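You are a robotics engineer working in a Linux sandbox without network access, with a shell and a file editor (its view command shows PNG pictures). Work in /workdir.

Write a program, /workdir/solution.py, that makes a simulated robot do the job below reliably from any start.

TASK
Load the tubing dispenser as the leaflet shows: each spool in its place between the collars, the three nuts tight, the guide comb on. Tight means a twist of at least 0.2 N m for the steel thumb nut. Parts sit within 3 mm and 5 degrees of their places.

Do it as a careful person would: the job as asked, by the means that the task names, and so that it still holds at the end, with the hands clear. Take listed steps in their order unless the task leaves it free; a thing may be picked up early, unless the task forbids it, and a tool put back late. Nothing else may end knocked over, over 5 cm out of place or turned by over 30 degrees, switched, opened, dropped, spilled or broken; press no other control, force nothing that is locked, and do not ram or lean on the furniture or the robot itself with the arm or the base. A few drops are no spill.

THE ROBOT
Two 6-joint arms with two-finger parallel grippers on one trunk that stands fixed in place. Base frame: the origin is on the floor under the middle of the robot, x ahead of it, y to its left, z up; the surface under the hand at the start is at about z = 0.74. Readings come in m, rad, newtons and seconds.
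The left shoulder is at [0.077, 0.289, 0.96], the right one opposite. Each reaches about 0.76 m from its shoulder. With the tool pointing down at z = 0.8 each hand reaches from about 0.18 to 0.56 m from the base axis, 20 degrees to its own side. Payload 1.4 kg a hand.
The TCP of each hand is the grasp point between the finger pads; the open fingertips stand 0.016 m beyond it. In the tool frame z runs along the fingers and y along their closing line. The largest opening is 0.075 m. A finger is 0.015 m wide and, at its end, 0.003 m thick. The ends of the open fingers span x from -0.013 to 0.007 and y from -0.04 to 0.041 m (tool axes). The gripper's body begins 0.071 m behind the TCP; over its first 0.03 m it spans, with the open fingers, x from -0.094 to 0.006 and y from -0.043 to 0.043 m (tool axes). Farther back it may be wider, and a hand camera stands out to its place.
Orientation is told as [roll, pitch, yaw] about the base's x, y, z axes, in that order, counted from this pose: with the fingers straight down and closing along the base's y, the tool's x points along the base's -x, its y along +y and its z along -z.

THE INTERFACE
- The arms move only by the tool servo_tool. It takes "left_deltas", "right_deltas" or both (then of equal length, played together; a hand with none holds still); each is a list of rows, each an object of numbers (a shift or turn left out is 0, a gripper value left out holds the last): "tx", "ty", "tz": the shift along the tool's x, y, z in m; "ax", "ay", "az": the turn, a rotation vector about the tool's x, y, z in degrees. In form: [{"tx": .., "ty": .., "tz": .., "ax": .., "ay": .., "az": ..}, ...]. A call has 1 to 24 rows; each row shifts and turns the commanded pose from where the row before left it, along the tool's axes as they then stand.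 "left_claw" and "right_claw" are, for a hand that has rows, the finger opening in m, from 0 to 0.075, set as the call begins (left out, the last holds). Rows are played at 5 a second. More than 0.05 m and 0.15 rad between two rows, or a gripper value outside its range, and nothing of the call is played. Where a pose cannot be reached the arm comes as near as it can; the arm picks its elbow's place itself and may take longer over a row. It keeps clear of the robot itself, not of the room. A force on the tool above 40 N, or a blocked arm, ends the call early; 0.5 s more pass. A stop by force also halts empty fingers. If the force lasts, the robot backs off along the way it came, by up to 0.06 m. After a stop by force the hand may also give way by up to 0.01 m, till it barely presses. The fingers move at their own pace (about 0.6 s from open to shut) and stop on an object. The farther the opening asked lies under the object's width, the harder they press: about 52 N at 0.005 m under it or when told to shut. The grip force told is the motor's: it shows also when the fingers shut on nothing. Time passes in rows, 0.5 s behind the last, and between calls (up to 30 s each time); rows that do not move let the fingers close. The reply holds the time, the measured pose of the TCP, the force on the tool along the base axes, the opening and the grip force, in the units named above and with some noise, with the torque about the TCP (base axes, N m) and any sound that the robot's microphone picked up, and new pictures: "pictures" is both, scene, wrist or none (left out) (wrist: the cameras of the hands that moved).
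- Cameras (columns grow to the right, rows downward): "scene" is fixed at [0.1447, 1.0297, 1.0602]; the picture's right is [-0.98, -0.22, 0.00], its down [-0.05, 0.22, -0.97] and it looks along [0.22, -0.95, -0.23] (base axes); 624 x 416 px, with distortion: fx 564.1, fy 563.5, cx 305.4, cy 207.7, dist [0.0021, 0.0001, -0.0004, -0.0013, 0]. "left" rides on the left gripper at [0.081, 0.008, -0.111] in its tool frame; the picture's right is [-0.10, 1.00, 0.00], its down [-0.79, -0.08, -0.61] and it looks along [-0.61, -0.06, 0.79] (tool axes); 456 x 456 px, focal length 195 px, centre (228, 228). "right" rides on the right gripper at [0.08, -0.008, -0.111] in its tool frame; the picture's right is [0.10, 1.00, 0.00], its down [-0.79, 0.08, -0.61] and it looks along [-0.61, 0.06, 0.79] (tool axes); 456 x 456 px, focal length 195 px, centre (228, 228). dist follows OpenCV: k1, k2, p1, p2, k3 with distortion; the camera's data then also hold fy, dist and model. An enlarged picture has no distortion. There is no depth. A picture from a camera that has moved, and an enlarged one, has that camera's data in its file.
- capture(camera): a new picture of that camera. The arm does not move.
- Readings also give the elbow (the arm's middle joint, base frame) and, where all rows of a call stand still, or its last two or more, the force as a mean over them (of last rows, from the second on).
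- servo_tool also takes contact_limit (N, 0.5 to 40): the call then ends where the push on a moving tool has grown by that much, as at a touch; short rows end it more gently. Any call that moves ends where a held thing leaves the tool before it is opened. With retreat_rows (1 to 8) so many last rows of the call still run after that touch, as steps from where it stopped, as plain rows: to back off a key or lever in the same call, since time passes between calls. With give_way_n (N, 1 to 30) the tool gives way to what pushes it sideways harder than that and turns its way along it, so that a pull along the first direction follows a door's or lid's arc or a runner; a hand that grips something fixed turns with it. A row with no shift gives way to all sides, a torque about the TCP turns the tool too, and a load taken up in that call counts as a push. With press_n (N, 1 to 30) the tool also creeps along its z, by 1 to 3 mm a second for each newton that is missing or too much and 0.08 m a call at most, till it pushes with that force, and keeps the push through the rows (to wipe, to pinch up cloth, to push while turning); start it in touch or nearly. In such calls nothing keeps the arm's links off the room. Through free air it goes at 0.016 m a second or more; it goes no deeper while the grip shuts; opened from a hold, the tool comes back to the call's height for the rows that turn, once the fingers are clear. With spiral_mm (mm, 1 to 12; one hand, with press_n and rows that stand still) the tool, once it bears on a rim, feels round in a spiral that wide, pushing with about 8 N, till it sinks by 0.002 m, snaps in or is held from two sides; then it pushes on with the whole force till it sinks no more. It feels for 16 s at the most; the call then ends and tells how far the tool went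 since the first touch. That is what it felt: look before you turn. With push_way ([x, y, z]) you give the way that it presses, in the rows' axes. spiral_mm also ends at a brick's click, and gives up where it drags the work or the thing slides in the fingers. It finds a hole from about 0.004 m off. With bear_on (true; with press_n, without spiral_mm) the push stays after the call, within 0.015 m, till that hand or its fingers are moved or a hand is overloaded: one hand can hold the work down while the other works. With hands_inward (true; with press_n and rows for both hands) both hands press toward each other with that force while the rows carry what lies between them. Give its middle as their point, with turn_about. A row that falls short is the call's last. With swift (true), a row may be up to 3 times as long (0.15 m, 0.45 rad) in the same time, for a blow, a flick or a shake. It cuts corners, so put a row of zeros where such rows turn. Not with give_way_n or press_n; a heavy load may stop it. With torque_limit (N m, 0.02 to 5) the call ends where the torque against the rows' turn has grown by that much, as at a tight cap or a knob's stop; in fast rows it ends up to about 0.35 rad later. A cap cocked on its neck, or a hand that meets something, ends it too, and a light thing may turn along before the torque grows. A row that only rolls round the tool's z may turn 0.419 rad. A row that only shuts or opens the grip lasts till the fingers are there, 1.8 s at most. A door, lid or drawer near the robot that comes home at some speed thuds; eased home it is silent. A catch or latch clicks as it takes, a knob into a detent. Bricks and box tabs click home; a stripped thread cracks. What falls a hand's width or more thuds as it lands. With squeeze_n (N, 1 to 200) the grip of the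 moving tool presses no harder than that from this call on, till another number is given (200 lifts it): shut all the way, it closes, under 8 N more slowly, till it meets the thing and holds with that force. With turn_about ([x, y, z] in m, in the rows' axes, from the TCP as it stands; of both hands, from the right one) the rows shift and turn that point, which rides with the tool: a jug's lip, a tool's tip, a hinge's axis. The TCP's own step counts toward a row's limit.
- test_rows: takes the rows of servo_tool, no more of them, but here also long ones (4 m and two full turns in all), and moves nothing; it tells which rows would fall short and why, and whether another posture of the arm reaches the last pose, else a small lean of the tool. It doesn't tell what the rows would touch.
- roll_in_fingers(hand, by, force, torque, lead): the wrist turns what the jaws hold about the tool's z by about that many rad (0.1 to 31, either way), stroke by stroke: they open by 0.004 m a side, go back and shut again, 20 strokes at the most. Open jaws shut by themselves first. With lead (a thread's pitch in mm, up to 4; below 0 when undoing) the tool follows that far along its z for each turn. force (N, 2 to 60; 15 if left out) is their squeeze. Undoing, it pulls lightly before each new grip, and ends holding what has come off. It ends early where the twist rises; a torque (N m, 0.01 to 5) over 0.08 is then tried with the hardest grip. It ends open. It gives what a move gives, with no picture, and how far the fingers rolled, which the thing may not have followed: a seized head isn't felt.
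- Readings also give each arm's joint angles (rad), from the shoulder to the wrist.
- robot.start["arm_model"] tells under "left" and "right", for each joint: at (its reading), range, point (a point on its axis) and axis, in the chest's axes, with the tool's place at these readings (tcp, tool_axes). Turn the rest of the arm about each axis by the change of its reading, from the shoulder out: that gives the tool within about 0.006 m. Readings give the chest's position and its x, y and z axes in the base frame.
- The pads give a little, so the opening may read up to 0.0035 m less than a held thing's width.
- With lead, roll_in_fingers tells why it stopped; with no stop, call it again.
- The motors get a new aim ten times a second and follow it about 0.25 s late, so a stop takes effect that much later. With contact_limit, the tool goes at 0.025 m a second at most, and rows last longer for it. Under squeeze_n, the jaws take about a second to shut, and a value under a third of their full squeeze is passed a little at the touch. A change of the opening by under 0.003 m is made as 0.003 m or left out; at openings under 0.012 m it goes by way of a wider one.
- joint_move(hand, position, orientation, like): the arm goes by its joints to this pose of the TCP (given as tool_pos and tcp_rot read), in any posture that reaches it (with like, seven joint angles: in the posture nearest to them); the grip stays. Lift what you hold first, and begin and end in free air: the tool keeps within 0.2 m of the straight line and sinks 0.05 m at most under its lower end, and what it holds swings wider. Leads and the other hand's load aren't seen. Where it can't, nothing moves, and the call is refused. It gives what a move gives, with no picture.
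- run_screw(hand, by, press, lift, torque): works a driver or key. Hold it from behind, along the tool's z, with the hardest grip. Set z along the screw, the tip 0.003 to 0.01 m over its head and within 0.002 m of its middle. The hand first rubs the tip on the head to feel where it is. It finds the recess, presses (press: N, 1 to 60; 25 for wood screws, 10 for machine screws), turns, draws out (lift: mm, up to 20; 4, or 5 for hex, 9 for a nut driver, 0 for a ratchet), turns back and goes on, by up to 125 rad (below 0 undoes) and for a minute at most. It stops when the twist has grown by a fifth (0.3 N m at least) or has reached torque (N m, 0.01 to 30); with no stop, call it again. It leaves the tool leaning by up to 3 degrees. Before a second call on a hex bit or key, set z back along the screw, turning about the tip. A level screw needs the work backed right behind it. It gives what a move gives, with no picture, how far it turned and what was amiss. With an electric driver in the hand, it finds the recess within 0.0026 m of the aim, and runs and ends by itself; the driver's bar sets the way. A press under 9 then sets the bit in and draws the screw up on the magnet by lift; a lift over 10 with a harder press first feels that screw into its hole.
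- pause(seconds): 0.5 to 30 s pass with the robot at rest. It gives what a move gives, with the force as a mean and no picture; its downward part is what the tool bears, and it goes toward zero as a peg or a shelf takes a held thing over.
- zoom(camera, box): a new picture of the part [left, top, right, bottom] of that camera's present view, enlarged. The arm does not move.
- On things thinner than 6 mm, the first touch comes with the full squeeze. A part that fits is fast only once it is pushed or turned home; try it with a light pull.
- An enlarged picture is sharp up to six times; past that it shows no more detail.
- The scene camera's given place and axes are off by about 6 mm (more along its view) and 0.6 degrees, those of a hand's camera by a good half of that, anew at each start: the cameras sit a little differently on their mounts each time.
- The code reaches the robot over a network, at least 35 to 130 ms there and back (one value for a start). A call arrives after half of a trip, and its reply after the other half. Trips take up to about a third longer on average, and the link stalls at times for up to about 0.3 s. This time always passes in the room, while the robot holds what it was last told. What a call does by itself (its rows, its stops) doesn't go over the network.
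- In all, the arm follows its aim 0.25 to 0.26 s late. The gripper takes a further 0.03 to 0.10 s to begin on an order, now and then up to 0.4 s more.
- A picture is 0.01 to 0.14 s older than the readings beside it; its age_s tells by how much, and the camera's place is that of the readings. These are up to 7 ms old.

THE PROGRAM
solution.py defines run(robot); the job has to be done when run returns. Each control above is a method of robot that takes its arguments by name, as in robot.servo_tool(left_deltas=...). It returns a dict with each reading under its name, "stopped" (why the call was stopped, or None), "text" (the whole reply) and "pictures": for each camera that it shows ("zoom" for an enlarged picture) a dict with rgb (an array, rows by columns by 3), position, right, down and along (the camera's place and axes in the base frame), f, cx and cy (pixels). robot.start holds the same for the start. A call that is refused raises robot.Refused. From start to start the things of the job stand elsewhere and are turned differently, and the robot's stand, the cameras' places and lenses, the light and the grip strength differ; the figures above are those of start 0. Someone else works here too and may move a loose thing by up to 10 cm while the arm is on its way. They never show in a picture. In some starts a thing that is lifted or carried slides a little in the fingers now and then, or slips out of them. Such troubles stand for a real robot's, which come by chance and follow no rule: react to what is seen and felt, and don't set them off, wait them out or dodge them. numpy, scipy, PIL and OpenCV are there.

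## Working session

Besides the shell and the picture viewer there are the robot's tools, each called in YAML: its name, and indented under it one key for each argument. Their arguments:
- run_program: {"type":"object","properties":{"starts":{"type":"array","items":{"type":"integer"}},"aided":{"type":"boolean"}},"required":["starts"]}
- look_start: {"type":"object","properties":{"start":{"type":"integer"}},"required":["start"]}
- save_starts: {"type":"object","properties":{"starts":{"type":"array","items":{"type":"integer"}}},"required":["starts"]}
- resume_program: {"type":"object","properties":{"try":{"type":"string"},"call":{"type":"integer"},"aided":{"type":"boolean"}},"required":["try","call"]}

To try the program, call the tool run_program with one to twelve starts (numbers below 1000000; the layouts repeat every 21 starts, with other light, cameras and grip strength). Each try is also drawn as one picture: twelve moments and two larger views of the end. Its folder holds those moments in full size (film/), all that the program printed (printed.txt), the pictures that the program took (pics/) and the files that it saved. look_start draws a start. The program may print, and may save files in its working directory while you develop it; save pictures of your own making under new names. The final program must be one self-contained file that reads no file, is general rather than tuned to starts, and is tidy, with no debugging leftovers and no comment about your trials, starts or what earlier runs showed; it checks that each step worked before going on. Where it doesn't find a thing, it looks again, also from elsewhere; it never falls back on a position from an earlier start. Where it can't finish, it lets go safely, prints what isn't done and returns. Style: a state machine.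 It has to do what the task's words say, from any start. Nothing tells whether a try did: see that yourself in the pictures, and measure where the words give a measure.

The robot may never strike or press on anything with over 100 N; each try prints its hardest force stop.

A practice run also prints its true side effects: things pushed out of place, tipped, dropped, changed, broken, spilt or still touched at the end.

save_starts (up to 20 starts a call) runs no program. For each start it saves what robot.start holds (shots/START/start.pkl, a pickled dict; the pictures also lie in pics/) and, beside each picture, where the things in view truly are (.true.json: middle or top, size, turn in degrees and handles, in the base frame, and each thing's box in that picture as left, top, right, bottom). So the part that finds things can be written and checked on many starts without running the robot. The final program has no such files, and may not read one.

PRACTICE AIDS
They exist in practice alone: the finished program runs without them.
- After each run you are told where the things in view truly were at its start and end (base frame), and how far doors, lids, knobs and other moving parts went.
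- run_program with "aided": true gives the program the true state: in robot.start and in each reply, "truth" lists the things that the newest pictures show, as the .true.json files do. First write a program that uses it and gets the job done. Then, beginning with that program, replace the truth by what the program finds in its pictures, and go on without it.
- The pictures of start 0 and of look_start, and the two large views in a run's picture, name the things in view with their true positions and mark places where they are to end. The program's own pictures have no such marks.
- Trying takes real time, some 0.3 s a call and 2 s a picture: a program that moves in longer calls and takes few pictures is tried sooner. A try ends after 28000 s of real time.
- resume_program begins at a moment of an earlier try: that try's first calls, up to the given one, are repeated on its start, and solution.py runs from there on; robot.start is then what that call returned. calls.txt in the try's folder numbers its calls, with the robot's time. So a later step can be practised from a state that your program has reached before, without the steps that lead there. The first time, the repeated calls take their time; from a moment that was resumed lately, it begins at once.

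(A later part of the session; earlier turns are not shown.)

```bash
cd /workdir && for f in build.sh rec.py x.py r.py x2.py res.py x_drop3.py ed.py; do echo "=== $f"; cat dev/$f; done; grep -n "REC" src/*.py | head; diff -r src tmp/src_049 && echo src-same
```

```text
=== build.sh
#!/bin/bash
# build.sh [extra files appended after src]
cd /workdir; cat src/*.py "$@" > solution.py; python3 -m py_compile solution.py && wc -l solution.py
=== rec.py

# ---- dev recorder
import pickle as _pk, traceback as _tb, time as _time, os as _os, sys as _sys, base64 as _b64, zlib as _zl, io as _io
np.set_printoptions(precision=1,suppress=True,linewidth=220)
class Rec:
    def __init__(s,robot):
        s._r=robot; s.start=robot.start; s.Refused=robot.Refused; s.log=[('start',{},s._strip(robot.start))]; s.notes=[]; s.truth=robot.start.get('truth'); s.lines=[]; s.base=0; s.fits=[]; s.chk={}; s.state=""
    def n(s): return s.base+len(s.log)-1
    def note(s,*a):
        s.lines.append('[%d] '%s.n()+' '.join(('%.2f'%x if isinstance(x,float) else str(x)) for x in a))
    def load(s,arm): p=arm.load(); return p and p.kind
    def _strip(s,r):
        r=dict(r); r.pop('arm_model',None)
        if 'pictures' in r: r['pictures']={k:{a:b for a,b in p.items() if a!='rgb'} for k,p in r['pictures'].items()}
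        return r
    def __getattr__(s,n):
        if n.startswith('__'): raise AttributeError(n)
        f=getattr(s._r,n)
        def g(**kw):
            try: r=f(**kw)
            except s.Refused as e:
                s.log.append((n,kw,str(e))); s.note('REFUSED',str(e)); raise
            s.log.append((n,kw,s._strip(r)))
            if r.get('truth'): s.truth=r['truth']
            if r.get('stopped'): s.note('STOPPED',r['stopped'])
            for l in r.get('text','').split('\n'):
                if 'sound' in l or 'heard' in l: s.note('SOUND',l)
            return r
        return g
_fit=View.fit
def _fit2(self,things,others,sought=()):
    r=_fit(self,things,others,sought)
    if hasattr(self,'last'):
        e,h=self.last; REC.fits.append((REC.n(),e.pixels.astype(np.float16),(h>0.4)))
    if sought: REC.note('   fit',' '.join('%s %.2f/%d'%(t.kind,*r[t]) for t in r if t in sought),'|',' '.join('%s %.2f/%d'%(t.kind[:5],*r[t]) for t in r if t not in sought and r[t][1] and r[t][0]<0.42))
    return r
View.fit=_fit2
class _P(_pk.Pickler):
    def persistent_id(s,o):
        if o is REC: return 'robot'
        if isinstance(o,Shape):
            for k,v in SHAPES.items(): 
                if v is o: return 'shape:'+k
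        if o is PLATFORM: return 'class:PLATFORM'
        if isinstance(o,type) and globals().get(o.__name__) is o: return 'class:'+o.__name__
class _U(_pk.Unpickler):
    def persistent_load(s,p):
        return REC if p=='robot' else SHAPES[p[6:]] if p.startswith('shape:') else globals()[p[6:]]
def _dump(job):
    st=job.state; job.state=st.__name__; keep=[a.reply for a in job.bench.arms]
    for a in job.bench.arms: a.reply=REC._strip(a.reply)
    f=_io.BytesIO(); _P(f).dump(job); job.state=st
    for a,k in zip(job.bench.arms,keep): a.reply=k
    return _zl.compress(f.getvalue())
def print(*a):
    REC.note('PRINT',*a); __builtins__['print'](*a) if isinstance(__builtins__,dict) else __builtins__.print(*a)
RESUME=None; STOP=lambda job: False; HOOK=None
def run(robot):
    global REC
    REC=Rec(robot); t0=_time.time(); job=None
    try:
        if RESUME:
            REC.base=RESUME[0]; job=_U(_io.BytesIO(_zl.decompress(_b64.b64decode(RESUME[1])))).load(); job.state=getattr(job,job.state)
        else: job=Job(REC)
        REC.job=job
        if HOOK: HOOK(job)
        while job.state is not None and not STOP(job):
            nm=REC.state=job.state.__name__; p=job.plan
            REC.note('==',nm,len(job.placed),*((p.part.kind,p.arm.name,'tilt %.0f'%(180-lean_of(p.grasp.hand)/DEG),'merit %.2f'%p.merit,p.aim,(p.goal.pose[:2,3]*100) if p.aim!='seat' else '','lean %.0f'%(lean_of(p.goal.pose)/DEG),p.grasp.hand[1,3]*1000) if nm=='approach' else ()))
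            if nm in ('choose','tighten','carry','start_nut','recover','gauge_nut','approach'): REC.chk[REC.n()]=(nm,len(job.placed),_dump(job))
            job.state=job.step() if hasattr(job,'step') else job.state()
        if job.state is not None: REC.chk[REC.n()]=(job.state.__name__,len(job.placed),_dump(job))
    except Exception: print(_tb.format_exc()[-700:])
    _pk.dump((REC.log,REC.notes),open('log.pkl','wb')); _pk.dump((REC.base,REC.fits),open('fits.pkl','wb')); _pk.dump(REC.chk,open('chk.pkl','wb')); open('notes.txt','w').write('\n'.join(REC.lines)+'\n')
    print('placed',len(job.placed) if job else 0,'tight',len(job.tight),'calls',REC.n(),'real %.0f s'%(_time.time()-t0))
=== x.py
MOST_TROUBLES=5
=== r.py
RESUME=(317,'eJyUu3k0ll/4PmqeM5N5nkmmEPY2ZQgZMhPJkDGZo1QISUKGDBGZkoRMGXp2ppApJHNC5sxkTqfz/R2fv85Z63z3H+9az9p7r/W897vf+7qu+752CEHyDM7/GTGkDh7XfH0VdG7aJxkJhybdTRKKIfS5aX/TL8kF3yiG0N7J08ElKYb8/6xS+5+nk3VE9k4erk7Xk2IoTmb/5/FkGt/hZkBSDKOn/w2vIPGrDjd9nMRv+Hv4uV7z8bkW9G/TVR8nh5uevn4+/g5+SYlJMYT/szIphtjT8f8sSUzSxYlIUse1T3qYdDlJSBdXd1h3ODLJhTqG0NEvyMvp/96Ed10+6VHU/5nHj8FVStLX19f5+2/8z4cujl+S/SM1nHJCnIrQFpZqWTLlGdxO6luRPqgPUR3H7T+D637s2gyHCTB/9j7bFGMNpOz3V6m9UAnn3/bG64ddRDw/r3YaCotBR7u0RNfgGczrrVvOgq4cui4mrkVVrI4WZvLf8LvzQ5Fwq2ZBK22o/bve/XySCnqUpv1a/i4HNOndGiPvuIhyPLpHot+zQya6XfeO9Evw/4k/DiM2dWBvKwRlqWR4Y+dNkJp/2t0t3Wgk1eBUPzBtCXe5XnK+/fuyTjMseClIuA+eKyVcMWvqRemUKtav/P1hC/3TYj4lSyRLmCxOIyqFZsQ7L1of43yUssZ+v6q4Do9mvvMIZz1Esd0clj9eOcAo07Z3323L0dJ0KSPzYCLKq9y5JfsrB2UfiLh8MLOCKQ/0N1NzVVADR17YA/ffGNNvk0rzS8no6OeISj/vXTQ39cd2ZeQ2lKApUH+nsoT8Lazl3/wOQBS4Hyzob96H4SFzXeVNHqjfzKCP4o4XjK8uEbfI84UJiawORf7O8MLtUqevHfZQhmT9ouy2N+r6OUhojbmjyUe0w3eXeeAfYe0nQ9SWcJ5NiZLlPB1kuiXmft6TFQ46U2pn6rPBBpr2P3FnZVGrEd0zISUdNOzIWMtsJINO4rk8r8FpQ8SH4DicrbqvDH+jJfbzqy4wan/TZs3aCs4I8Bn2+WXXJcS/NC2IHkEKY+m86aa9iOhhp3OryUXYHsHK8LDbAeZfX203P7KAk6aDFET8fZDjGz7vC8OLcIZHKCLl8ALyttU1xXsrCu0GEu6lb1qipqu1JC/0rqOP56Jrp96FIp/u+wa5CvJwdXGV6mBVFmrgvy6xpWWA6Xphm2WHZrBnmzD6e9gFVGPg+oBaxwFdzbdlXWepQatsSoRnRbtg/xtmRu4aKUTSx/EzUe0czC5ni/k6gw9195aTPj3fgGfc9FaKDonhW+PGgy11Qkhos6lj5ceHdHiLTVXpLsDRG68Lbq1bwoK0mGmV+BfYW2nqc04U2yBD0kF1NekXsI1tscDp50Ylvrw59duScP7n83s/eOVhn/TU3vnV+6DlTGT7FQVKqBKW/a6WdhETuBf+acqMGyndcEzkYhVHEVfw4mzKueHvhpoCl4gQUHRnevSzH8KmtLbJOVe6QPXLo3n1JQYodvMbY0T4RVTD/0T1yzNxmJBENmiZOQDm2X9NNPORQYoP/HEQ7mIi8cLcf3VZEHr2Iir7pwK6UTePmOKIkLZH2KXD6EeYTaegkafzPJB4nPyuxzYJlLEr3bsu+h3TRkrHZnQSsPB7mP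dHJQJktD8RGZVbDayWfVXF2HZA04DvY3fLbezhd+G7p5Vokc8c3vX0Byow5uLHRRPPGWyHWbp0sCwPVK14ewcR4sLjzZT2Z5ONWNfNyJ1HB5Toh6JpdvXWNpYhEnE3dpIKsYm+3PtRmIwxy7EGv+XBhYz27In47KPghf6ezV7MLvZxy9DF4KMp4rrsJPGZUQm1sOQ8N7J+C3RtFopyhslh5tlhqu8BOCg1Xc781Sd6JMW9iMcsdRGZCH3KWP/Eiux4oq4sH3RjG34/YnDbVsFqNuPbdPkN7GmKz13C3h2sSDRDJbJCDek33S2XT5GClhet+Ye1ZkCTZZf/GY9tQEZr5TX+9xXAu6uTGCpOibxsvljGf5KAfrODxyvd/LDnzyLN4E4TVjb8SVBJZx3wMctC3h0aeE2bOPT1Dj1UY+6i6h0CaOETvsBklBBcuMV5ChY+wzp8xbfLqrpArUtDwWkMF114wj0XFj6GxXAOjXD+YUfHf+KuJJYLworElLuO241YoejS2BfzJayag0qGonkaMxUbbGS7RgRf/PAYGUvkRaYRtAl28xIwvU8OFKn4YtoG0huhbbKw6/7LTI15fpiKPOuDI/AgfalNdkGmKSowXLz5K/06WmW6M3btZSgy426XUrZog0SvuzZxioagSc/tN6+vSMGZsPcv8a50Ymq7OUNZJN8w99O924opq9iy6cztrztfIKWlc9R40TAkqoaDa5zLmJ5kR5PLB2roQLr6aWeHCW5OZ9UxyTPBr/uVDR7aAxCzhCnjJSNwhjD7okUOP7J6LNq4z1OPWYQ73+hVI4G0tSZ6atcpYF+EhhvltwY04OJ4RnoyEPo1x8tTH9Eiee9ltn62K7AndrvhVQMvrDSRFM7L2/gv////HSe41ZybujAZug7tLnv+niCcRKOzv6q1FSsRffd3EvsyP1j25bLEVys/xJaa+VPDSwbJ2HVkUKhLQHhvH9rlSsB2yvNFUxyiyKRQ9UKZuSQalAD41nFSyH4sy3F1xRzpLPrcwkRvQYkbka+a5S3RzDxedYvrVagQ7/VYqcIAVRkyJi5XXfsv34rkkJYVPStGXY3UdCMtJfBAy+PNg6Js6FlAjSxEXFBq/WeGp8m1dUzOZCozGtkouiLwo/lUGAow93949A1B4Voc3IJHeZC24RaVdlglIrM6YwKkLFCS09N6o7VnEO+9/ZahiSzKGA6dmtt8CAteP6A37QpGO6co1mbFWpD2Qf2jjDPh8Nn6aW66xmDIPL4fGWimjuz0HCn6W0QhhV+D/dtnESga1hJqPclFNNR3v+x0X4dvF9wdfuU8hUqLMZbLXQGwf2dl28g+GFJYF6YzSTohmerpwK5LIdBjo+7emmYorNSL0FtrCkeOfU8jU354IA/efEbvRF1kK1Y70erjDZ8Z8wxaxJsimlApTZnsG7C5eIP8dSYJqsiQ0ONcZoV/G7VPK6xpIcmhzlopQkOU2ptsxjB8Cf3lU1LBDTX6L57O98lLCq/Loe9naifzaWUg/eUSiogPpujatb82LTqZSEn0na0vZ4HCfp13p15CGNRJ/0DHwx4GSxKMOCo1AJyeTjkq0zaH05JPboll30MpmzPZpKS3kJ+EzZ9bX0Xh4NLWbn+EESQo3/vy8Z0FFFMvvz+6dhvCQ4nlEM1A1OiyeHnRzQVOX9ZSFckUQUgjV4Q7GgfG0Zu8juhThTHdOWupUXaQkUu/++yZy2g8xidT7+UlhDdUQ1587AVjosIpo3F9IQFXLkxjNkBd3nLzAt5GcLw8YMG2LwQlKTwi0uUPRbY6Yf3Me8TQI8SclO6sAKqWE71m38SHivpkVRjkrNB0BfXvO4KByEbF3/Y0WRtoqjAguM5Lg4qHAh8HHvKhsXhrF0dBDlQ54lq788gC3vIOVewlcECO9/IGxP72Yiwt1EzdQ8yIqjy/+vfkGPbAfOgHWwUvnCkwZbIjt0fwxdMdcWEjmONHKing3A+sMhbfBnJPAacSYtLGkX1w3b2j85kfCzx6trpR0G6AJn4Fxpt0mUC7uXFy0s4/QJw7a2+Ekx6GfM8/5oermDhta+R86hLwUClaVC36h3dhYYOCbwWgvE+W+bd/52D5T8P+Izs2KBuz6c7+lg7m8/TQ5uX+ywcKr9WGNB1hAvvv9trSO4iCOTB8IGQeC1mMZ2pyOcR05HCNIwRJ4WrIRye8u6wohlFDXf7yVVhOIZJDwuyFcCGu3CewCnBa/Ze0P5PDDE4hm1tt6yDa9uBA5TYGYjOARaOfLpx/fHox2dwKLXUpxobFtWKVBMVpxu0H4LVwos+qKAls+rVzvTSdAso/sX2Vh9QQ56nwsM3HRvD+3GG2cWwPYNg7X0bk8RsrmhYjbqztx6qPNxoqftDD4Kgbv/e8jJDZTA1X6I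gZ5PnEw/VcERe9cNyW8ySgheGGwTej63cxK1xJshW7P5hV327UhyekqH/p7+MfX6+gurteyadlKJDVqmtJYxg3LI//SC1d/xQze6heFJjBCiNV1yLwvzAiqRDHttI2ByRi9lhSWZAcRgax+QquUsLGFNyop4+Y4aCNf+NXGWZ4zTSX33RXBbk5KQv8KlKFYhYNuBEJL7HV97VXKh7+BDT1xAmda2Kw3SvTZHGGEgVzBa2JUNnDvAdJafhqAQhmM46VBE8ClBW/fG8aD43W4CckPjiFHG8fveQLo0M8X1W81d7xwxdkfwhXc6+jyGxBwyn+PODTT6rAk6CKyMZspc4240MS2d0ZThdD6LfCI+8r6gEfTB8JN7ndQp4Jcda3zvpBq1NPqsRxHBHh0bbxreDLyKRVw61kXQUmNkQKcbOqwK7WQcewa4Kw5IHazm0ZRjRK9SeonfYqGm1PPrw3bI6WGWjOvUg7iwonzz7tDjaGhhf4slMp1NB+uIDXd0FclJAuU/21xRPdrvvdLaVlh5xnGuplyKhhHelXhrWL0lBWTVSLv08TSb2WKykN54Z41xfc+La9YRivQX266D2Y0Fjae8rNBh7adQx0iGkgIrDxvZTWDqK0W0sc7XHo/x2l/r/Hid46wa1NXsvZiLh1+MK1VPc8zIfwXfaNhnoMBftnrK8V1ED2vL+EdE76UEprZzvuNjPsFFiLHdjRgf2kPFhZOhF89jDd406zJiJAhnl1rAawePZpk7izHRRSslnFM7JAbp/k7A/MfRFTlK2f9TsvaG+aT92Q7Ab1g0RZXsXf+A9/wzSOcM99SIWsqwtj69EtyEtM63F9WjlaFz9rRjdlDBl/T7lyH3UqVG56XbK5VQD30i5XFbvHo56fHn7NK4WIau6s8q/kWqS26qBnlZqH9MziXMnw7kFpirZbZX2hCPRcGAwOC4D7vxV8ViY94XWPP3jbTYWwZoz2bv9OBfTE5dxe0Y5Gtc5CZ+MM5VGSf6p7t70ZvHdNJEF6/A48cHYi+MH8HF5mLR+il06G1AN3R1ofxyFb2lJ+P4UHMIT0jGi8gwfam4sXk5u7ish3rt6RVtVGSxkja1yjd5F73TePz+6hSD/wc2t83xWIfoxGibbYQSg/Ru/CZAQFnJ+UE3yyRAabFRJCwZpwlaqJ7CWjEbxwA5sy6UkCtq6XRlkr6WCrhjV/orUwnLBNG8YUFKGAbaHioIA6HMwLLxzeUPovnvKrMe1PRRig0P1Hw6xu7Ij2xQLdTvN1WJx01ofbOg7y6TqRXKXxr8vBaeBvYXGFAfhe5T+ehcHVIZqpRVYFGCbBGFe3cRqltHPFrioFQZ9zL78as7ui9RX2527C0qiB55zRAKc2GsuLLLwSoIwQ/hfDX47eqIXaTYY81xlKH7ekLTA6o38U9OWXViq0E6/n7cO0Dp5HtQZRR3EiT8+hOwWTRiiB6Sz1VqkmFEvKHWF5KQD9yt65aeGboWy1y2WactZw0YVteCiFBcXflPxcoWiDxHOXvijn3YJmXL4irFfjEEdGW1p3CAPc4897uZjFCze9m4M2uBjhemW0sECUKrIIZZGjGPeCC8m2EWOa/Rjt1dxL7EIksN77/eW2QXoYb/7dXbYOH/YXyxfjfdJEMV5sddnqANp6H9UUpbQDpe2cuwXuJFDKqd5/4CsB+tjM9+3ISRylOBOQ5pWZwDNk+dI0RoZopGKQiMH3Exa8RD9wM2kZrNvUPfYnmgaBl3wWT4lxQ1jkQU7eaImsX/M5vtBygB4icXP3/SnhOuk22adyIuRS+jHCX3QGUFf633z/AAfpMcoVGtioQZneYKcH3RLwmNNNQeHDEPgVlJ0yNriLzYe3ZApMHmJHRyEXG7VoUZhf/JjLLETyKzbd+F3/8v+OgVGP7jB4ka+lofGkHywt0/2iZ/mNlUkiKve9cawqyDWbkJwZnTfO0rzzzggu3JzvzzJAmExk94bvw0Ps7hkFugafPUw9gohgZGkdm/5JjFcyYIA22h0Ucx00YClR6gtv4VbQHeI4b0GwDnI6U7KDOr4DmZnqdbyKXczJ/UuveJYy0hfqjsz+fAHmBuIWZLJ9Ap3nmk8XEa9ix4qiRpL3J4FtUzWzRjoNCvEzyjtvTwJLrhSPH/0xhXhykkR5P7cBS0t/maEtLooPQtwk/94jpm8qc/oSCXzZYB3HM7sD+AnXBv6SWEAHvDPb+T+OwG2y4HO3No4w1qGufflfe2DAb0fxZcQphMJpBqXXVGE/xY/pXLrzsFw+H3cY7WD8jd+G9J34oabxfJLTKDW8Xcxx0fzfObKbePXHsUAdLbM9MwnJvAzjPQ4bsFvF2KR5M/uPfnYoWGTT3/ecGk6FfGj+C7nQ9NOHatpqlxDMiM+XZVaCOfYLnJ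GX0rBhk2on6RwGWGlo5CHPSgAv5YYvzPz9iv3OP0P7rPMssr8XcvFciT78vP6mm+WlLBZS89BlfYsabp3Tf4GhIYzJQc3s0a44Yuf1fRKtbo/IBRWfdZo5Q89HzqXTD72Q5F42gR9PKOoHBpzh5nb/YNMgavgfX5D6OfOEto8FbgubfVRx5YfLD47shvUoobbS8fvK7+GITDP7ddpZM7jKbJtoVioD6/ZlOEvOUcB3Do8nVrw1oXUx7vyxjCRamflxnbU2Ek3syhksXLaC5pXVeOm5RmhTa0jROEgexmS02N0dNIbUDMFrCRZC6N6rXn15HWNkR7pQ5STsA+9TrpMbXzdEA+yCr9L1hJD+XWVarehLaOCoL9ahL+F/jV8ndcITvXWCWy2s+0M/koegivTqxBXWBKgEeLjMHqTDNPRzSaRIEiZ32aW17xhD/YfCOXRpF5DBpRy60wOOCMroDvlYiiN7wq6Snp9yMEDyXPqsuiCkff1c906WO8oTMP7conYJHhrn5XyVtYdrrVPKOBSXkXb3sN7rQ+X/8u2EbPSbxyG34IBi5eKX1ix0ZL9JrBf4EcnVz+crMN+D4u/LXHnkkYLKlJ/e5NdIKHOZtES13RayxAVVkhonIy4eq+WrcvmIV2ja5w1FBMxbPa6L7QiEIXFOQZQP/VGvDdkfkrxAFM7j5oT1PYSCmCyubE8BInPwwFV2bkYuygkCd2gfoeFVK9wtpQT0DuNIGDUTQ276MuFk6w5oPCNUajcwHsXb32NM9cpA1DZ3U+cvhcOdVDryAK5kNDNxAXzjjkJPC28Y2jz0g9z7kXme+ZKwT6a85ramLwz5E1a7e8UbHgz0nGmAvJDy/lJKlM5Z9Nu5je5nnxmEiqbr8p0yaFAgqv2mjgrKYFkRyZnzQDGqRpOl3cSQ/rOeXOdZXKTgxx0S6k2HrIY5osTVRNA0QeCDzHgatL5PZ08gQP3feaCil7QRwNeABdT3TT+w8KJ4YRP30n5XRGBrhv+PaKED/ZL0rORKBaGCwBcm3lGo34np/PVvd1HIZi7Jwp4qOsP4Y1SH0B+tX3TcCqCwgP2NS5/ZUu9AtfyJZaSCA6WiF0+dnpKBbKbd7xElLTyeaEzvYjCFytGDrXN/rKGd0fYF84/XIVdvzm191bOw8sJYrbvqaUQ0GTV61YYHBhozvrO24kD2z8UpW/7l56Tp6/Q9ymqwqII3qtXVD+lG/CjtPOMJR6d12hkIjKCQ+7ODQikvlHF6P7pe/iysi4N/JA5S4e5+iomlCzcs1VoBNwOlYfojqZKxPB6YKUKR3i3vjmq0KlMecdyCKYEFgYdbM1iqJnHdfAQ5mhEXxcsPYIYZZ2pZBAELJGA9uECxfA4FRh9muxqrooknH0w4BavAE2HC1HmVNmDLYaVUQkwFH4yoXskkZYRTA/hPXvucgQ0P/+xW8UqiSH/jYC+eUEybQ5/k+xcCpHWOqGE+rR/4jW6SNukJQGXTrzZtDFdRoGeAbzTHNXjJ+5Jy2PNTUEDXrfqxKwESacIaOwWo4OAHVoNeCVao7xbce+CuDAejdvbtuKVhgLOQK8oYwnrXf9Ff9t3DuB6tNVJ9o4YWDtuktV000ENGVyYlyAKOvlr9/thXGxVcdaWjadwE3Yn71f3n/mJq0kcyRS+IYI7RQVPW1T+AI7n0c+OTi9DrfbXpXw4jJCrrKTI7OQfCn8Q8f5K0jS0u4F70ZlgHdCuyxO2DjFCKIMPMUEwOdVkx2DzaUofLhGeOrh33gxKHcGZ6wt/YUHcQ0fHNDTB30zBqa5cL6stm7iReM0CVfJWTp7a1IH3TLdz07a9A/OnSLXMLEuR2dIY6wGMbxLpGkj3+xzfufysV1tLHh3wEhtpP/pyDG1/C0s7HDwOFDJpBC5F1zOv12d0Q8lUg0Mq1/YGaGRIck1vcOUsKK0fjJFXeaEHDxzxcBtQ/QVnhpS3arzTIR39y5ulnFni59y8RiGKHDZQ4A/T1JtDtXZ4zE6c6vPL7/lt3q3GsRw//FKEeG/R04fNzzqGBxgOX6H0vnoOP/LN2pzXV0czBfcanFfrQN+L61h3KYkzMlGVkxqAFHET+lvpk9hVI9TWrW9/8C075wAcXGACsuDEYcUHTEg3M0pAYVuRjVn+kGMvQOsAJUSTHU+vH2DZdWCxmOaC0e5ykwTcVdNSVexAiLAbNy9ODHC1vYjaqDMrUhFKQlP5u+gd2AtQvw6K3JiEIyd4q3n18RgcWdpDbX7x4BXI9ZW3g7HCBfWrJUnhzd2BhyeqdW6k+8MD6TYGLjya6ZXle6SulLJqSw2FM9ZdCnuspjHMNtEiuPZWg5n4IbLT6qR7T5AfrsysWDfhF4YfUzD+5/edQRiG899yXG5X8nv2J90MYqsw4KOUWRc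CiI4V2VS8/GOc0cPednhRkW89uOjtyFnmzMP1pKeRFmvQjUxe4kgCjuPswJXsQSnQgY+uv10LRmiZeDhE6MEj6SdWdJBsklHk1nwe7gOYkvF5T8af9r+uHJ/2tkzrhid46wa3NehbP9bCfsO5LWYHS6XFoVb2rI1YogyIfnWZ6WHIa2rZYNjqnXYSenOs1OcqCUO+r9JMBI1tUZ7Y27NOsCMmOzCNnnWxhSxtFE9XDs5BsLsDO4+9VFP3d6OGEuBd6Xe0ZQvLUHTbWYq5h3vb/vX+wd3IppQInDBYyZT01kwY5jid2PMXdkU/hvewHsXXwHXI+NtDOVbD7aH6fSNoL4sgF3tbsToNUT1OE/OndUOz8oPXbL69hAT0Od02cB4xfe8FQEZAFqY9xTNiu6qCFVCE97apK1M+X0hv13A5uvH1VZVT9AxG2PicAaaGo5nu9aJHdNxT/vTfpyq+bkKEqW/aXugPsrzNl5PriheZu663xGX5E+r5pfow4Sej5VAjrPm8iHLZ/pMfIfwNmtMWOnfb1Q4RX18ne7KtADoz+aiDuZSg2Y/U941wgIs/io7c7CERbG+QLE3/tIFOYdVMmsxm8QMkmAIgBHG9NdHAdM0VLbPnxY9baUJBH0Ta+D0Kf3h+G46ubgPxcURCdJTUUK3nT43CWHvWH4pIWBf3LW+N6LFoWKjBE1PyWJI3cf/Es521gCf8iBo9uVZ/+a6aO1p+efclPxY9cGIL3aegfwqRZQWKZ4Pi6jFC+/S/0LlCKsDPieb0fKqmPtKjv0YUcCQ3X6V7jws11l9q3kneg7WTJymMSY5TVFucYe40ehen+OJz2UEIHo22jTD3/cLRUlf0ehyPqNbCkruq3gHgW36ZvYTYozEYZlPYRwCTfy+scalsAb6xQcEV1D6tAl9hqiNWRxcNBodkuWfj3eptEScA/fjpP1yx57hzs9SvgrJALQ5Sn711+8YweqhgXfA6090YSw4Txb3r9oJSutRajVfi/3z2u7eotGjgX/bxDqeofDlWtsYyPiKCMDJ8hmRVrOKom+OjDkhck9Vn+KWKoD8QhodO1bXqoO14V5LtwAEqiOKusPvOj/A7zSyO/ZKAd5beL5/7IoLCwXauuARdMk1kpc3SLGdK8Ebs5/msO3D5PPeT/QBStf4q5wmWqiPzY/9aSq3HDqMIMKe+9AuAZx7xko7WGeXKUyHplfsP4MrVfvewShZN8Itb8f+wQWb8GK46+LqSi31jpiiOEsg/M6Tzu0MD1Rc0n8U2n//GH8AZWQkEUMpBtecB6GX0wuVk6oiqMjjW7dYw3NoHbwmuPtje7QOZOzzX9KXJUXJ+0zR5Ki3SV5fhKHeWRtgvBSAWPKtzr+Hv12m0MSNgK3TgwpoepgWbGzyZpEd6zCW61GBZ0rHzc1nZXAx0eSn13UTSHE5tpm8fEE5jwMs1ZI+494BEHvEVFt7HGij1coxk8RKlCllubehmVVz99G+xEjuqUKSaarZ5h8foB7rTdeLDbYMNfd2sDiLXsMyp9pkDFH8c35jQ1kHa5pcmpcD5EXK0luqjsj7ELdU+MN7DBrlGLdaIBRvRT/UWmTT4PKrnW4xdhboy43I/J1OpV0Ot6/5bBokXQLGrz5GvLZ0CUpw89lU4hHPygV4< truncated 421178 characters >81ck3eRLvbUHG3aiD2H9Thtb+fQo2Hp16wjezQ9wn4qF5UiioP+sC10jx8PoGTneWjGgtGRrO/Y1D6XEfjAISR+Rn3vo2NjMlxv/mPxZaYpd97l3j8j36avV1cuO/2Pyo/fX315/cNeIfHhd+6W087F/TH5B9opL0wxSR+QXTJkmc2F61B+T33tCpuhaA3VE/ryY+2+btZb9MfmqhVcPhy/bMSKf7H9nkZuc0x+T718asUOEY/uI/AOwSPRLaB78p+TnXJBch2SkjMhnuRn9VEGD/MfkX9qZ/KDSf8uIfL7aSDG/oxF/TL7h4fsof8bmEflpamplwGD1H5NfkqeR4VKbOCJfeO4rzU0d6/6YfHoP+G0Xxc7souiDiNiY9RfeLggdUWHHeuesMSIp8Dp/lvCswe6RIs4ElCQu37t91Cpwi+9bOu2q3Yh80jF3JwfFPydfpd9P6XK7B8yUr1fvx75X98/J/74J2XATmpT53nzsr/x6Ofyy/rRI5IlD2Llkrp5JFilfl4OxfB9xTD1+VD5TfibHpw1SGof/uPzvXx83s4rQnYl7HTLohPwYWOEe676CnsNYA1x+cZPYeng1h/e0gebzMBy3ZKicpwiztZXaWX66+ytVPqv2IxUW8M/I29u9EqaPXewCWZjW8hlTp7xa9cfkX6ONWYoqq2FVHWPYUS0LuxB0u0gpP/SPyZ/jZpR+hhwL57m3b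820ycIsdo/TvHJ54R+Tj2602jIraw2sR1nX1huYhUUnzlkuMMsR+1PyxW9PL28PiYPPn5XRMErOwrYcU0gsGR/yx+Q7P1c7rzh+LQw/rFibkpuFseSv7Dttt/KPyd/BolMYcGItfIHfq+H+1Sys2JV88oZF/B+T//0mwjHi6NF6UeHUaMM71Hh4v97Eo+pF2Zi49/Zt+ad3YCrr9yR3vzoNx7/mKm0OaMQWl1Cw/YYvR61C7BLx6VXv4uFHiD+pQi0Ho1fo3rjUPya/k97Cl66HlUzLpjodzcEcn5RWqdrv/mPy7Z66f9p/YT0cWD2R1pscwYKnO3gETM34Y/K/f4t+5ovDo/TFf6nCV744PEpf/Jfyv/LF4VH64r+U/5UvDo/SF/+l/K98cXiUvvgv5X/li8Oj9MV/Kf8rXxwepS/+S/lf+eLwKH3xX8r/yheHR+mL/1L+V744PEpf/Jfyv/LF4VH64r+U/5UvDo/SF/+XXdTPfHF4lL74L1X4yheHR+mL/1L+V744PEpf/F+a8Ie+OPwDX/mr46/x2774H5c/el8c/oEvDv/A1/nl485Xvjj8A1/8X8v/yheHf+CL/2v5X/ni8A988X8t/ytfHP6BL/6v5X/li8M/8MX/tfyvfHH4B774v5b/lS8O/8AX/9fyR++Lwz/wxeEf+Jq/VOErXxz+gS/+r+V/5YvDP/DF/7X8r3xx+Ae++L+WT79FJMrYyCBvUhhjJqkrlcK1nMSYWzoy14LCudzPO4L8RQIX+ZssYcE0IdQkCk8YKYouyzOARDviDCN5eNHOhE8OT6ahcIQv8wv6zp8pplbsw7XCneuz/sVSG57ZF5/85n3Jn0p/ECN80vzBsb+WznPrUAjEk/PX0kde1f6l9GG77ftr6cPXteuvpQ+Xu+Uvp8f+tfS/Dbzcb3ygP5u+5a+l4/f9r6Xj9favpY883v2ldLzf+GvpeL/319LxfvuPp9NHvUhPCpdXcEBwZBh9gnxIcDjpO6MShxXH8ONK3OYoo7dvh7rhGvvBZLu57tgmadGjIqqLYS7Deqe6Uj6sxLfSQ8bYHT4ypE9+Q8sXeqb8CqnTHbZgf2+Vww0wz3XFmmbwYiz8xOuomPvuGLSgNpsuzyRE/aKN6KRfNP0emPH/OBc5OMCbPj9JjsK5LCh4eRA1kcLl4xEQQAqiJpErvx9ecDXJRF0OlyOPswLOijgr4TztHwYis5PZ7SnsHn6BP4lceJm+0tesfQ+WmeNQMSvoAhZzakpdissQLJnCkR2X3w9fSqsJTgx+B084KmVzfedRPHLBKzgw0IP+R/5PTP7pdczOwBvdmCNbqNkM8Z1YWeJtYVW5EphlrpxGWMx1mKd4lp3/6l3Y2ibqgmcfuuGV1l0ubzRSsSX1yEuBpzewcIqtzzb2EmxK89oy8RVp2N4xC5UBTZ5azpXbwrbd39SS75vcIzwizGMFzZXhoFk5nGpuSA5gTCv+zrPtsEWGZ1rEBRgymS7H+jLrRirNotd/ENZDVqDL94mgkmmSyNN+GsFTOumUzbW1cZjgclW0UCgW1rWRTl95YhXsVjvrnv+1jdilhxcnqabEY0ZvuNq2pydgLw9O2Lz4uAGs9Hh/5yMRK+yi5lOhSrUBNOFYavU1LQ04YabFDSxkOlw77030jndy2LyIg1IwhYQ1vVxcvczGBrtWVmpYp26MTdl74WnKJwPsjN7M7VWqztjpR4+bppPMR6qu5mX3loa7VvAVH6VdIm4wHNoy5s7r/fbw+a6hGyfW7YB3Hqou+yifPkvpo9zqklkucN+G5VcK1JZh1DUVMq22pjBXzfOQJU89sacf36VFdG/H2I2nrF22lQTfkJG1D9/hjc2YlJwEg3HYZO2mrZtq9TAOV7ZBrj3a8L4Cb2/Zej+s4txSWfY5FsOPHeqjjt5hMhx5dg2nhV/nSDpDnt6P5dXuTmTNsGuDDzx8uA65fB/euTeb5ODHYugYFZxlf7QJroK2s6183wOvlDv1Pt+8d1geMIfTGTPeQ8jw96N13n0RraOprar1nWgdLR19RgyJup4+I8pET19X+5toHUasjS4jZENHhx5zoaGqq63/TbwOI1SCHvehpar1g3AdRvDIcHTFt+E6mjp634br6Giqqn83XodWFCPyR3umLh6ioTkcwEO/KG1GwIauBkNXdf1vYnU0hq9WU5N+9RqqGjM1Zv4gWkdHnxmtMxOP1tH8RbSOzg+jdTRwA9E23w3WGTYx0046fypYRwsP1tH5IlhH778E69CNOapYHXVVfT2t4Yqhofv/QqyOJyNY5ruxOk1v9QoytTLM4QL5k50abw+aw0+nq8/X9Fj1vVgdLAWfi4g9GJ7Ga469H456+TZWh9mnmcNt+E4Zz3DQzs9idTDmdEjm6d/G6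uCN/juxOoaWw+f8KFYHbmM8QTuYw/cZMxtdPitpyMKcCtqU0703bwa/OdzzrkWmvsPdHOsdjin5TqzOJUbWBea0jj/Njes1Tbl+Ic5S1kNBP4rVyS7kHa943hy70XFFUvghYg53m+l3azcd/EWsTskDhgo/jdU5x5wZ3faV3b8bq3OSGaszYvijzMiePxurg2tsjlVsZcx4/TJWh/GL5J+L1VEdXcMclvcMv4dlPMwyiVCdPx6q47+dld4sv9XSn0r74RcBO/6pzDw/1s8/jZXew+Aeqf9u2pEVi38688T/qtS3ITyjUMo0btRKfS+i5zum+iao57NWP57Kj2tl/iNTfS+2ZVirb2N8fnb7Rq8TM9hnNDp9J+rnZ7fvXxhKd/SG+mcszE9vHB4O81mfH0fE4PqY/KA6fTc05jf1+SY4aBT6GP/APv9Bn2/DhUahj+no9flu9ND3btvXAUSjqEZ4GNE3an03hgbvBb4TT/Szm/cvtHL+QWX6iVbfjTD62T38F2rhoUajMtZ3Ym2+0OqHYUeftfpxxM0vatZ3Q29+S6sfBiKNQiuLv6XVt6FJo9DK8AcV6ydajUQqfValiR5G3V9kDucznb0njMUCZL9Q5cfxSrgqLl8aiPWLDpxRJeRpOy+20ew/9ZvApe+9D5RjvA9kvEWajntnyjir4DwDZ1Wc1XDGX5uwaOCsibMWzto46+CMDzwsejjr4zwTZwOcZ+E8G2cIZ+YSb8zXdIY4G+GMd9wsuE/HgldvFjOc5+DMdEPxisYyF2f8aYt2e4cxD2drnBlvaep+GIhEvkGuIzd+N/qIfNuVSm4mAo7+q3wi4Ojn8omAo5/LJwKOfi6fCDj6z/KJgCMi4OgX8omAo5/LJwKOiIAjIuDov8onAo5+Lp8IOPq5fCLg6OfyiYCj/yyfCDj6b/KJgCMi4IgIOPqpfCLg6H8j4MhfhPEvhr8Y6xfTRPzF/3Ek8Y8jSdpRkr8UYzuF/gszoMifPjQS4UREOBELEU70q/S/DSKc6OfpRDjRz9P/t8OJ/BVpI5GNv9J3x6PPUS1s+RxPhoa6Ya0FzUd3R3xCmy8LV4XEacHtJ834bu0cD9fXXOy+/uoTcLTmnveJlu+xdbH4ROtFmLKJb0aRkgosmXon7MQaLcx/ap2SlPUiOMlmpTY9X6r0rj6Zdbq/aPTDUS3+ajQl/e3oG3XaJtFfgz6w/iyAyAY/3xZnO5ztcXbA2fEfJmEEEPnrf9cizOiJObqHEuPV22DRrmn86znuwU3cJadXQiyG9xRZT/c634K9P6mOUbzXA+98j54bch2OnvCHf2FkznvHXqhfKoQ3XLp53+deN2wlad3asmk/5u1A7k9NuwWvvc45PfNAF+zA494/O7EIezzr3py6DQ+w7SoGDjYP8+C8eeIa+5MeYIZjL7F5ReyED2qdQ9krurDMgV1P2DOf/vIZjqHkHIa3Ys6YG/hfgob8e+jzS348EYHC4elBj15rpPAw1kQ1YBza/2Z9dJ2eeekYrf70PAzekcG2Dhtfb3/U3tAdLjaSEOjNug9nGAQ9L2RbB5v1qXWcpOVLSdZ4tC93EhZlxaO7LokKzzy+ViwFuGOmIbdOTIPF4e2y1LsfaPlk5ux9XXr68e+ZSo2hKr0uksdRuMK9POhzenYwltf11Pi8vC6FdRX12wV2TVhZqQm0DL+uxU54qfNxXoCzM874XBuWhf+oxT8zPd/w/Fvm6siNFCH8FnyZ/Lu3gn3fuYf0rsHAo/ylkMM10D+2+3yeqQ62cBJ3gl+OCDZ93Z5Ns5/XoHNcDM7R850rE3eddsMQdvwU0jxxSxHsZhixocRUB57BJ/ZY4YYhxnViIIOe74BLa6DKgY2/fyv8F7H9ftewCD9/Mc5LcHbFeSnObr9rVP/ltNL/oynNb8dcofeK8i/vL+yf3oC+lJ56RavWGZ46ucWMLVoKa121wPYEXx0I1F9dSzdR7Dv9WN/A2fAG2bGsK0+qYRKrOY/o1Dpj8MrzQTaBszF3i/epdHkn0iYf3+72t0zpjp/vgbMnzl44e+NM+r80JUX/8A26ifoHQiTNb+SgL86JHR932AATS+7ub9mmhJ1+cKRdweIUCLty6RQ93+zbO7ORp0awn/XKVIutRVjQuCSE97ABnDogshR9aoTViwbE0/OxbuPL36Dyt0zpg5/vizMZZz+c/XFe9rumpHDiq9E3UniHrTl8PGxGCtfwvFLqL835PkDiPf3yB84lq4tAd0Bw00S56yRZTC3rYGu1RgXa7iKjlLHvDsr9siOdnm91zeH798VNsR2uoqHyCUVYTWWk6hmSLPwk83HNA3FTWIs8Zic9X1NQ77GAmvy/ZM4A/PxAnINwDsY5BOfQ366ZR4Zr5vdsyR5G8v61Ifvre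HPpF37smqD97Ix36D5d1pvVNsaYa35kwPGmydiYh/GvJRvfgWXK25sZveXEwESJZfrw6XXWb5QvKcIPL5zWPmtjDK8RYPd2XqaP3T3Wk0DP97TxndMK4bS/ZMgw/PxwnCNwjsQ5Cuflf8KQXMMzw39tyyuV69rp1x72kuMp75vHKKSsNn5ZoQ72MSycU4UijhV3HuhMKnwMHt7Z1ELPJ6p8WZ1DTh+z8Tikv8uzCG70KeRZXagDT877yPFKVh8e4z4FpedzONAWnF3+typlNH7+CpxjcF6J8yqcV/+uLWmuB/4BkEYKH9OejITf7Sy9Z3Leo1+4VyXyqFa1E3wKwm5E2ejB7YnLk+ovqcLVOg9vWq/vRFcry1bT890qq1wgshCCAw09Hi3NKoK1hJ2dPG30sKDsJ3uVFkLYKRb9I/R87jy1pWt9vn0U+TOGjMXPX4NzHM5rcV6Hc/xvV8rW4Ur574wYNWej0EfaRfsahytsGbgO7NBNsxIK3WDnpg9LL/FpwIdSFxvrR99BF3noiNGNszA+c8wMexu4Wnbxsu0uOvCWFx2T1ha6YWltHzYb29tgGxaUqdBd0tMfXxXyBfwtI67Hz9+AcwLOG3FOxDnp/8aIXecvfqQbp1YAasCSylD/68uQWEQCsx/Dd2rIRBe+NynjmA1nObgXIFhEz7fe9GCjk6YRrNO+VOlIQBG2qDOzIACRgOMo6tbzNY0wo8JbefR8ju5Nbalef8uIm/DzN+NMwTkZ5y04b/1tI/6ke+SgR1/9unPkieobol955jWvzdeMXqCnJkoFxrGWAMFzclNr1CbCry6d3M9j9AIUl1ySoue7cEelpoXNBo7q3euS6FmEuZ5PdnTXL0FbXswuo6VjKd2NjHyvQXx/r8zfGmhS8PO34bwd5x1My+G8809YkpMR6/NrUwKdxwxTvm/LP/nyRB84Ux7ml3K4BeW9+3iG0htZeJq6ElR7og/NTw4fpOebt/6NH8/iCfC7gN1mO5ZPhA9KuQ68y2oB+ZO3kbgXT8BY3BMY+SKCNW/vu/S3xplU/PxdOKfhvBvndJz3/BFTMqLLfm3KSY7zTtAvfXJk7pR57HVoTXZk9jh1Y9j+6KW+9z6KWMLyNSmmsrVgyqHIRnq+IeNwm0xvA1ht4qvZtzcVwVVKUJmAujEWLxhasdvbANtccmEtY6TZPuVoJ/ffqpUZ+Pl7cd6H836cD+B88HdNSeEbjgb65gn8H8m/22nqLVnhzBi+lTs6Do1Zjt4zXeN05PVcbFDt3Xt2EXksdndOe8vyY4DUk6tCz+crUyHVK2QNvw+50UPyL8K4ddXX5LyeC6+9Ce7S0jFjR4X1g7R8Beb2wcvGI3/JqJn4+YdwPoxzFs7ZOOf8dv00ZP/ysfFfmdLygg0nfRB/4qlJWqt9BW3ZeJdc0uWGsdrG3sqx0YQl+tjGh6+vQ8XvXXXtp+VzkZ+jvSg4ACudr+umn1oEU8LaWc91ucG+M9l209Jhy2wxr2666zkjJCf0XelfMuUR/PyjOB/D+TjOuTif+L80JRdpgNFrssQpKfs5HkHFQnxZPdm60LPNvXtFlshg00LytigKHwEts1wP0vNFGT/OvxRhgl1P9vzYE6gL93QfvpvB1gU22n88SUuHx+Y7MPIlmC/pGs/+t2rlSfz8UzifxvkMznk45/+uKSnsnsMtfCzzNefvm7C4J6jXO3QCbPz+zhp3hWfYfR7BEq6eNsw3VsUuuzUaTourr+oY6sbWPD0M+2r6YBlWm97N1wuFrR30zGVcpsC51Vcc1VZGYOsm+2m87W6Dl1B5cy1pctYEWK2MtqOOwoSjeetegJ9fiHMRzmdxLsb53O+bMCgy4gsT0o9+14QLU98yauGnV5ei65U7QGrUzTUNyyvB++385XcnPYKdn/pOrFDuQJvWxzDyaXOMSxeK5cJOueizbc+qxQDp7a6y6EpUv3NJuWAsF/xMYi0j36Njcp3Pakf9ovg3zFeCn3se51KcEZxRnJn/mfy6Ma8bbsz/wnq3rmxpo1+ttwDX3W47XdhttcMCVlY2bDfb4ju5SY/gvTKTn7y008WedLcy8l3OcZNNnNUCjjdIt90paMCqx3HPtmZlg09G1l17p9qCLhbMZVgP9nq83e3a37BeGX5uOc4VOF/AuRLni/8H1pNNDmdcrVLZpm39HR9BHovz1WdX2LD2uUGLdAcfwddbbgU+6fiIkn2qGfnyPI74+L5rAJqHx+8e2t6EfcxqmdBzhQ3u35j2zPltA1q8IJuRL6Fino/9X7FeFX7uJZwv43wF52qcr/6u9SgcXsGBnl/8y8M4/F0DDjVP6lTv6IbnBk2VyzpTgGGbdNi2lMyAHa72DBXOvAGPlzm7P/NMAXxzM9hFz1dLyngz8NAEf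hP0ktfy+HH4fkO2Bh+3JhZ3yGrMmpkmWFKQxVa6AZecSLmac/JvGLAGP7cW52s41+Fcj/P13zYgd0iAR4RPcFgg3Yj8w/ns5hk5zbF1sP5tQzIv6OcX/PnC/3S+rwyZ9GtDNuDn3sC5EeebODfhfAvnYUOSaLbk8AgLHP5yohxj2CL5L2HDnQAKZ4hHWATjR/9IemICfZNK32TTN8X0zRX6ppm+eUbffKBveNnpc7vomxn0DaBvbOkbN/ommL6Jo2+20TcH6Zsz7PSSK+m7FeyMp3aPsO+t1ZlmzceaQPUn00pJMpZmPlAQIECAAAECBAgQIECAAAECBAgQIECAAAECBAgQIECAAAECBAgQIECAAAECBAgQIECAAAECBAgQIECAAAECBAgQIECAAAECBAgQIECAAAECBAgQIECAAAECBAgQIECAAAECBAgQIECAAAECBAgQIECAAAECBAgQIECAAAECBAgQIECAAAECBAgQIECAAAECBAgQIECAAAECBAgQIECAAAECBAgQIECAAAECBAgQIECAAIH/34MaQfXcqTRm+IDCE+gXHkDy8PYL8qW6UiM9KWNCAjyCgkhhVMo4rwCP8HADO/zYftpa6mqqEpmDzEXh8vHwCyB5086g8NDODo9wCwsODqSaw66rMYs1V3fQ5HDR5Hgxsij5R7KxsPgn0Dep9M0MdtqmmL7HS99rpu89o28+0DdX6BsJ+g/Z9D1b+p4bfQNoGxKFM8LPlxxBL5mDrilNgc9qMnWk/eQRFkH1D6adQeEKD44M8yKNXI9jhEeEX/DnvJyBpDA/WmYSrTSyhAn3jpILj6NcH8HUBKoDlcLuERZI9bdjpQni9A3zCA+hUniH5ZgzjkZKJHsEeVPJ48lCViwbqGThjbSTlaxYrTisOBKoZIkkk7gCXjY9ve7k0mHD92AnC8u01xWsm92W+bbfqFOk1OxobYWO7DNszBJhLYXsbbOn380FogNt8NsSdaNT26Mw/Bhj3kdmfm2Og35vzlPhn9/1Hph+3/3FaRdiDqfvR6MuFxj499PsY45lreWSu6smTgbmcE6y7f1Z3otot48znBwc9oVVRmoPwyqc4ctJpBCqOTOVwsm42z+9fq/ZYqdD7nXD6gZyqWMVzsJZfs9r9mLjYPeWgsFNlrdggXDbZm6Fs1joLlZver4PH7VzZ5QZYZKmcjwNznkwG3t1fnCOOLbMJf3GhnVG8Ftl19NDQ93wHp6dt+7lPv6961eiXf/PlFRY8tDT6V43NnToUkel2lnsmMScy60rheE5Siu0eebdgudR9Xto6fCc/Vre9HzCb1azXI7/BOybw31veefB0uDUB/3zE+A3Hud2mJDZ4Mw38oN0JS3aKwacTvyekhSOiMiwoJ/aUhqvQ5/2ikD+BypKL0NhLY+QyFKmIL8X/kWmlvmlY/B88e+914F1TrOZv7NHG9Lzz8bTS1nx4n+u3j/VpFUSDt9gj4AfNSxG7RqpPwvObxjEKHir8n9D/4neqPzf0vfe0zfsHF9k/0d18x9D++n/GTytZXGw4I9Djdy70WuBYW5szrraZmPj/hmZbB3tBxLsi761Xbqx6r79i2tV3xw2Ntrzmbnt2whUJ/7td9LaqXf2iTzPLY0xnGJ/O2j5F7sDCfvVN1ofqVv90253f+nc30B1O3g2K7offE2dhAZ15P43ZmBH2qM7ciHEkfuhjtyPw5H2dzeAHbmPLEeKEghJGWjyYVkz67OCxAQb6WBu0dybh+HJLPbI+g9fjm61YYGqS5qY8Grl6pXwZAZVb5POu/Q1UHwPD1nJLMsCVPqyFKcmlmBNOT0cRamgSghY2XSiJrollfd851a+gCQ6YHrlKCnKL03KSS2e4g0sskqKMmGs8sziEuTSrBiYlIE1BmtyYlFRJVCnHgAuZXQU')
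=== x2.py
STOP=lambda job: len(job.placed)>=STOP_AT
STOP_AT=16
=== res.py
# res.py RUN [call] : writes dev/r.py with the checkpoint at or before call
import sys,pickle,base64
C=pickle.load(open('/workdir/runs/'+sys.argv[1]+'/chk.pkl','rb'))
if len(sys.argv)<3: print({k:v[:2] for k,v in C.items()}); sys.exit()
k=max(c for c in C if c<=int(sys.argv[2])); print(k,C[k][:2])
open('/workdir/dev/r.py','w').write('RESUME=(%d,%r)\n'%(k,base64.b64encode(C[k][2]).decode()))
=== x_drop3.py

def HOOK(job):
    B=job.bench; P=job.planner; rng=np.random.default_rng(int(abs(REC.start['left_tool_pos'][0])*1e5))
    def step():
        nm=REC.state=job.state.__name__; p=job.plan
        REC.note('==',nm,*((p.part.kind,p.arm.name,'tilt %.0f'%(180-lean_of(p.source.pose@p.grasp.hand)/DEG),'->%.0f'%(180-lean_of(p.goal.pose@p.grasp.hand)/DEG),'merit %.2f'%p.merit,p.aim,p.source.pose[:3,3]*100,p.goal.pose[:2,3]*100,'lean %.0f -> %.0f'%(lean_of(p.source.pose)/DEG,lean_of(p.goal.pose)/DEG)) if nm=='approach' else ()))
        if nm in ('choose','approach','search'): REC.chk[REC.n()]=(nm,len(job.placed),_dump(job))
        job.state=job.step()
    while job.state.__name__!='choose': step()
    done=set()
    for i in [19]*12:
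        if REC.n()>DROP_CALLS: break
        kind=STEPS[i][0]; parts=[p for p in B.known() if p.kind==kind and id(p) not in done and lean_of(p.world())<UPRIGHT]
        opts=[(s,p) for p in parts for s in [best(P.stations(p,p.world()))] if s]
        if not opts: continue
        src,part=opts[rng.integers(len(opts))]
        job.placed=[B.platform]*i; job.candidates=lambda:[part] if part.known else []; job.plan=Plan(part,src,src,'aside'); arm=src.arm
        old=STEPS[i]; STEPS[i]=(old[0],part.colour,old[2]); n0=REC.n(); job.troubles=0; P.failed=[]
        try:
            job.approach(); job.pick()
            p=np.array([max(B.base.place()[0]-0.12,0.28),rng.uniform(-0.05,0.12),0.86])
            goal=frame(p,hand_axes(0,30*DEG)) if src.grasp.width>0.03 else frame(p,hand_axes(arm.side*-80*DEG,10*DEG))
            B.park(B.other(arm))
            stops=B.way(arm,arm.hand(),goal,arm.opening,part,inverse(part.world())@arm.hand())
            if stops is None: stops=[arm.hand(),lifted(arm.hand(),0.1)]
            r=arm.route(*stops); k=max(2,int(len(r)*rng.uniform(0.3,0.8)))
            arm.follow(r[:k]); at=part.place(); part.settle(part.world())
            try: arm.follow(r[k:k+4],opening=min(arm.opening+0.02,0.075))
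            except Trouble: pass
            part.settle(part.world(),holder=arm)
            arm.grip(0); arm.opening=0.0
            REC.note('PRINT DROPPED',kind,at*1000); job.state=job.recover; job.troubles=1; n0=REC.n(); stages=[]
            while job.state.__name__!='give_up' and not (job.state.__name__=='choose' and part.known and not part.fallen):
                if job.state.__name__=='approach': stages.append(round(lean_of(part.world())/DEG))
                step()
            ok=job.state.__name__!='give_up'
            print('DROP',kind,'at',n0,'ok' if ok else 'FAILED',stages,REC.n()-n0,(part.place()*1000).round())
            if not ok:
                done.add(id(part)); part.fallen=False
                if not part.known: B.parts.remove(part)
                for a in B.arms: a.grip(0.06)
                part.holder=None
        except Trouble as t:
            print(kind,t); part.settle(part.world()); arm.grip(0.06); arm.move(lifted(arm.hand(),0.05)); pass
        STEPS[i]=old; del job.candidates; job.placed=[]; job.plan=None
    job.state=None
_dump0=_dump
def _dump(job):
    c=job.__dict__.pop('candidates',None); r=_dump0(job)
    if c: job.candidates=c
    return r
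DROP_CALLS=260
=== ed.py
def sub(p,*pairs):
    p='/workdir/src/'+p; s=open(p).read()
    for a,b in zip(pairs[::2],pairs[1::2]):
        if isinstance(a,tuple):
            i=s.index(a[0]); j=s.index(a[1],i) if a[1] else len(s); s=s[:i]+b+s[j:]
        else:
            assert s.count(a)==1,(a,s.count(a)); s=s.replace(a,b)
    open(p,'w').write(s)
src/e_motion.py:89:        REC.note("   PRINT regained", (self.aim - self.q) / MM)
src/e_motion.py:119:        REC.notes.append((REC.n(), self.name, q.copy(), self.q.copy(), self.aim.copy(), pull.copy(), travel.copy(), True, bias, friction, self.opening, REC.load(self), REC.state))
src/e_motion.py:139:            REC.note("   land", misses[:, :2].ravel() / MM, "high", -misses[:, 2] / MM)
src/e_motion.py:168:            REC.note("   crept")
src/f_bench.py:76:        REC.note("   confirm", thing.kind, np.array([fit[0] for fit in fits[1:]]) * 100)
src/f_bench.py:112:            REC.note("   lie", score, transform(thing.world(), UP * thing.shape.height / 2) / MM, thing.world()[:3, 2] * 100) if score > 0.35 else None
src/f_bench.py:246:                    REC.note("   way", way, margin)
src/h_job.py:207:        REC.note("   hooked", (transform(inverse(bar.world()) @ arm.hand(), FINGER_CORNER) - corner) / MM)
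src/h_job.py:209:        REC.note("   towed", (transform(inverse(plan.goal.pose) @ arm.hand(), FINGER_CORNER) - corner) / MM)
src/h_job.py:240:            REC.note("   slid", 1, np.array(gap(before, part.pose)) / (MM, DEG))
src-same
```

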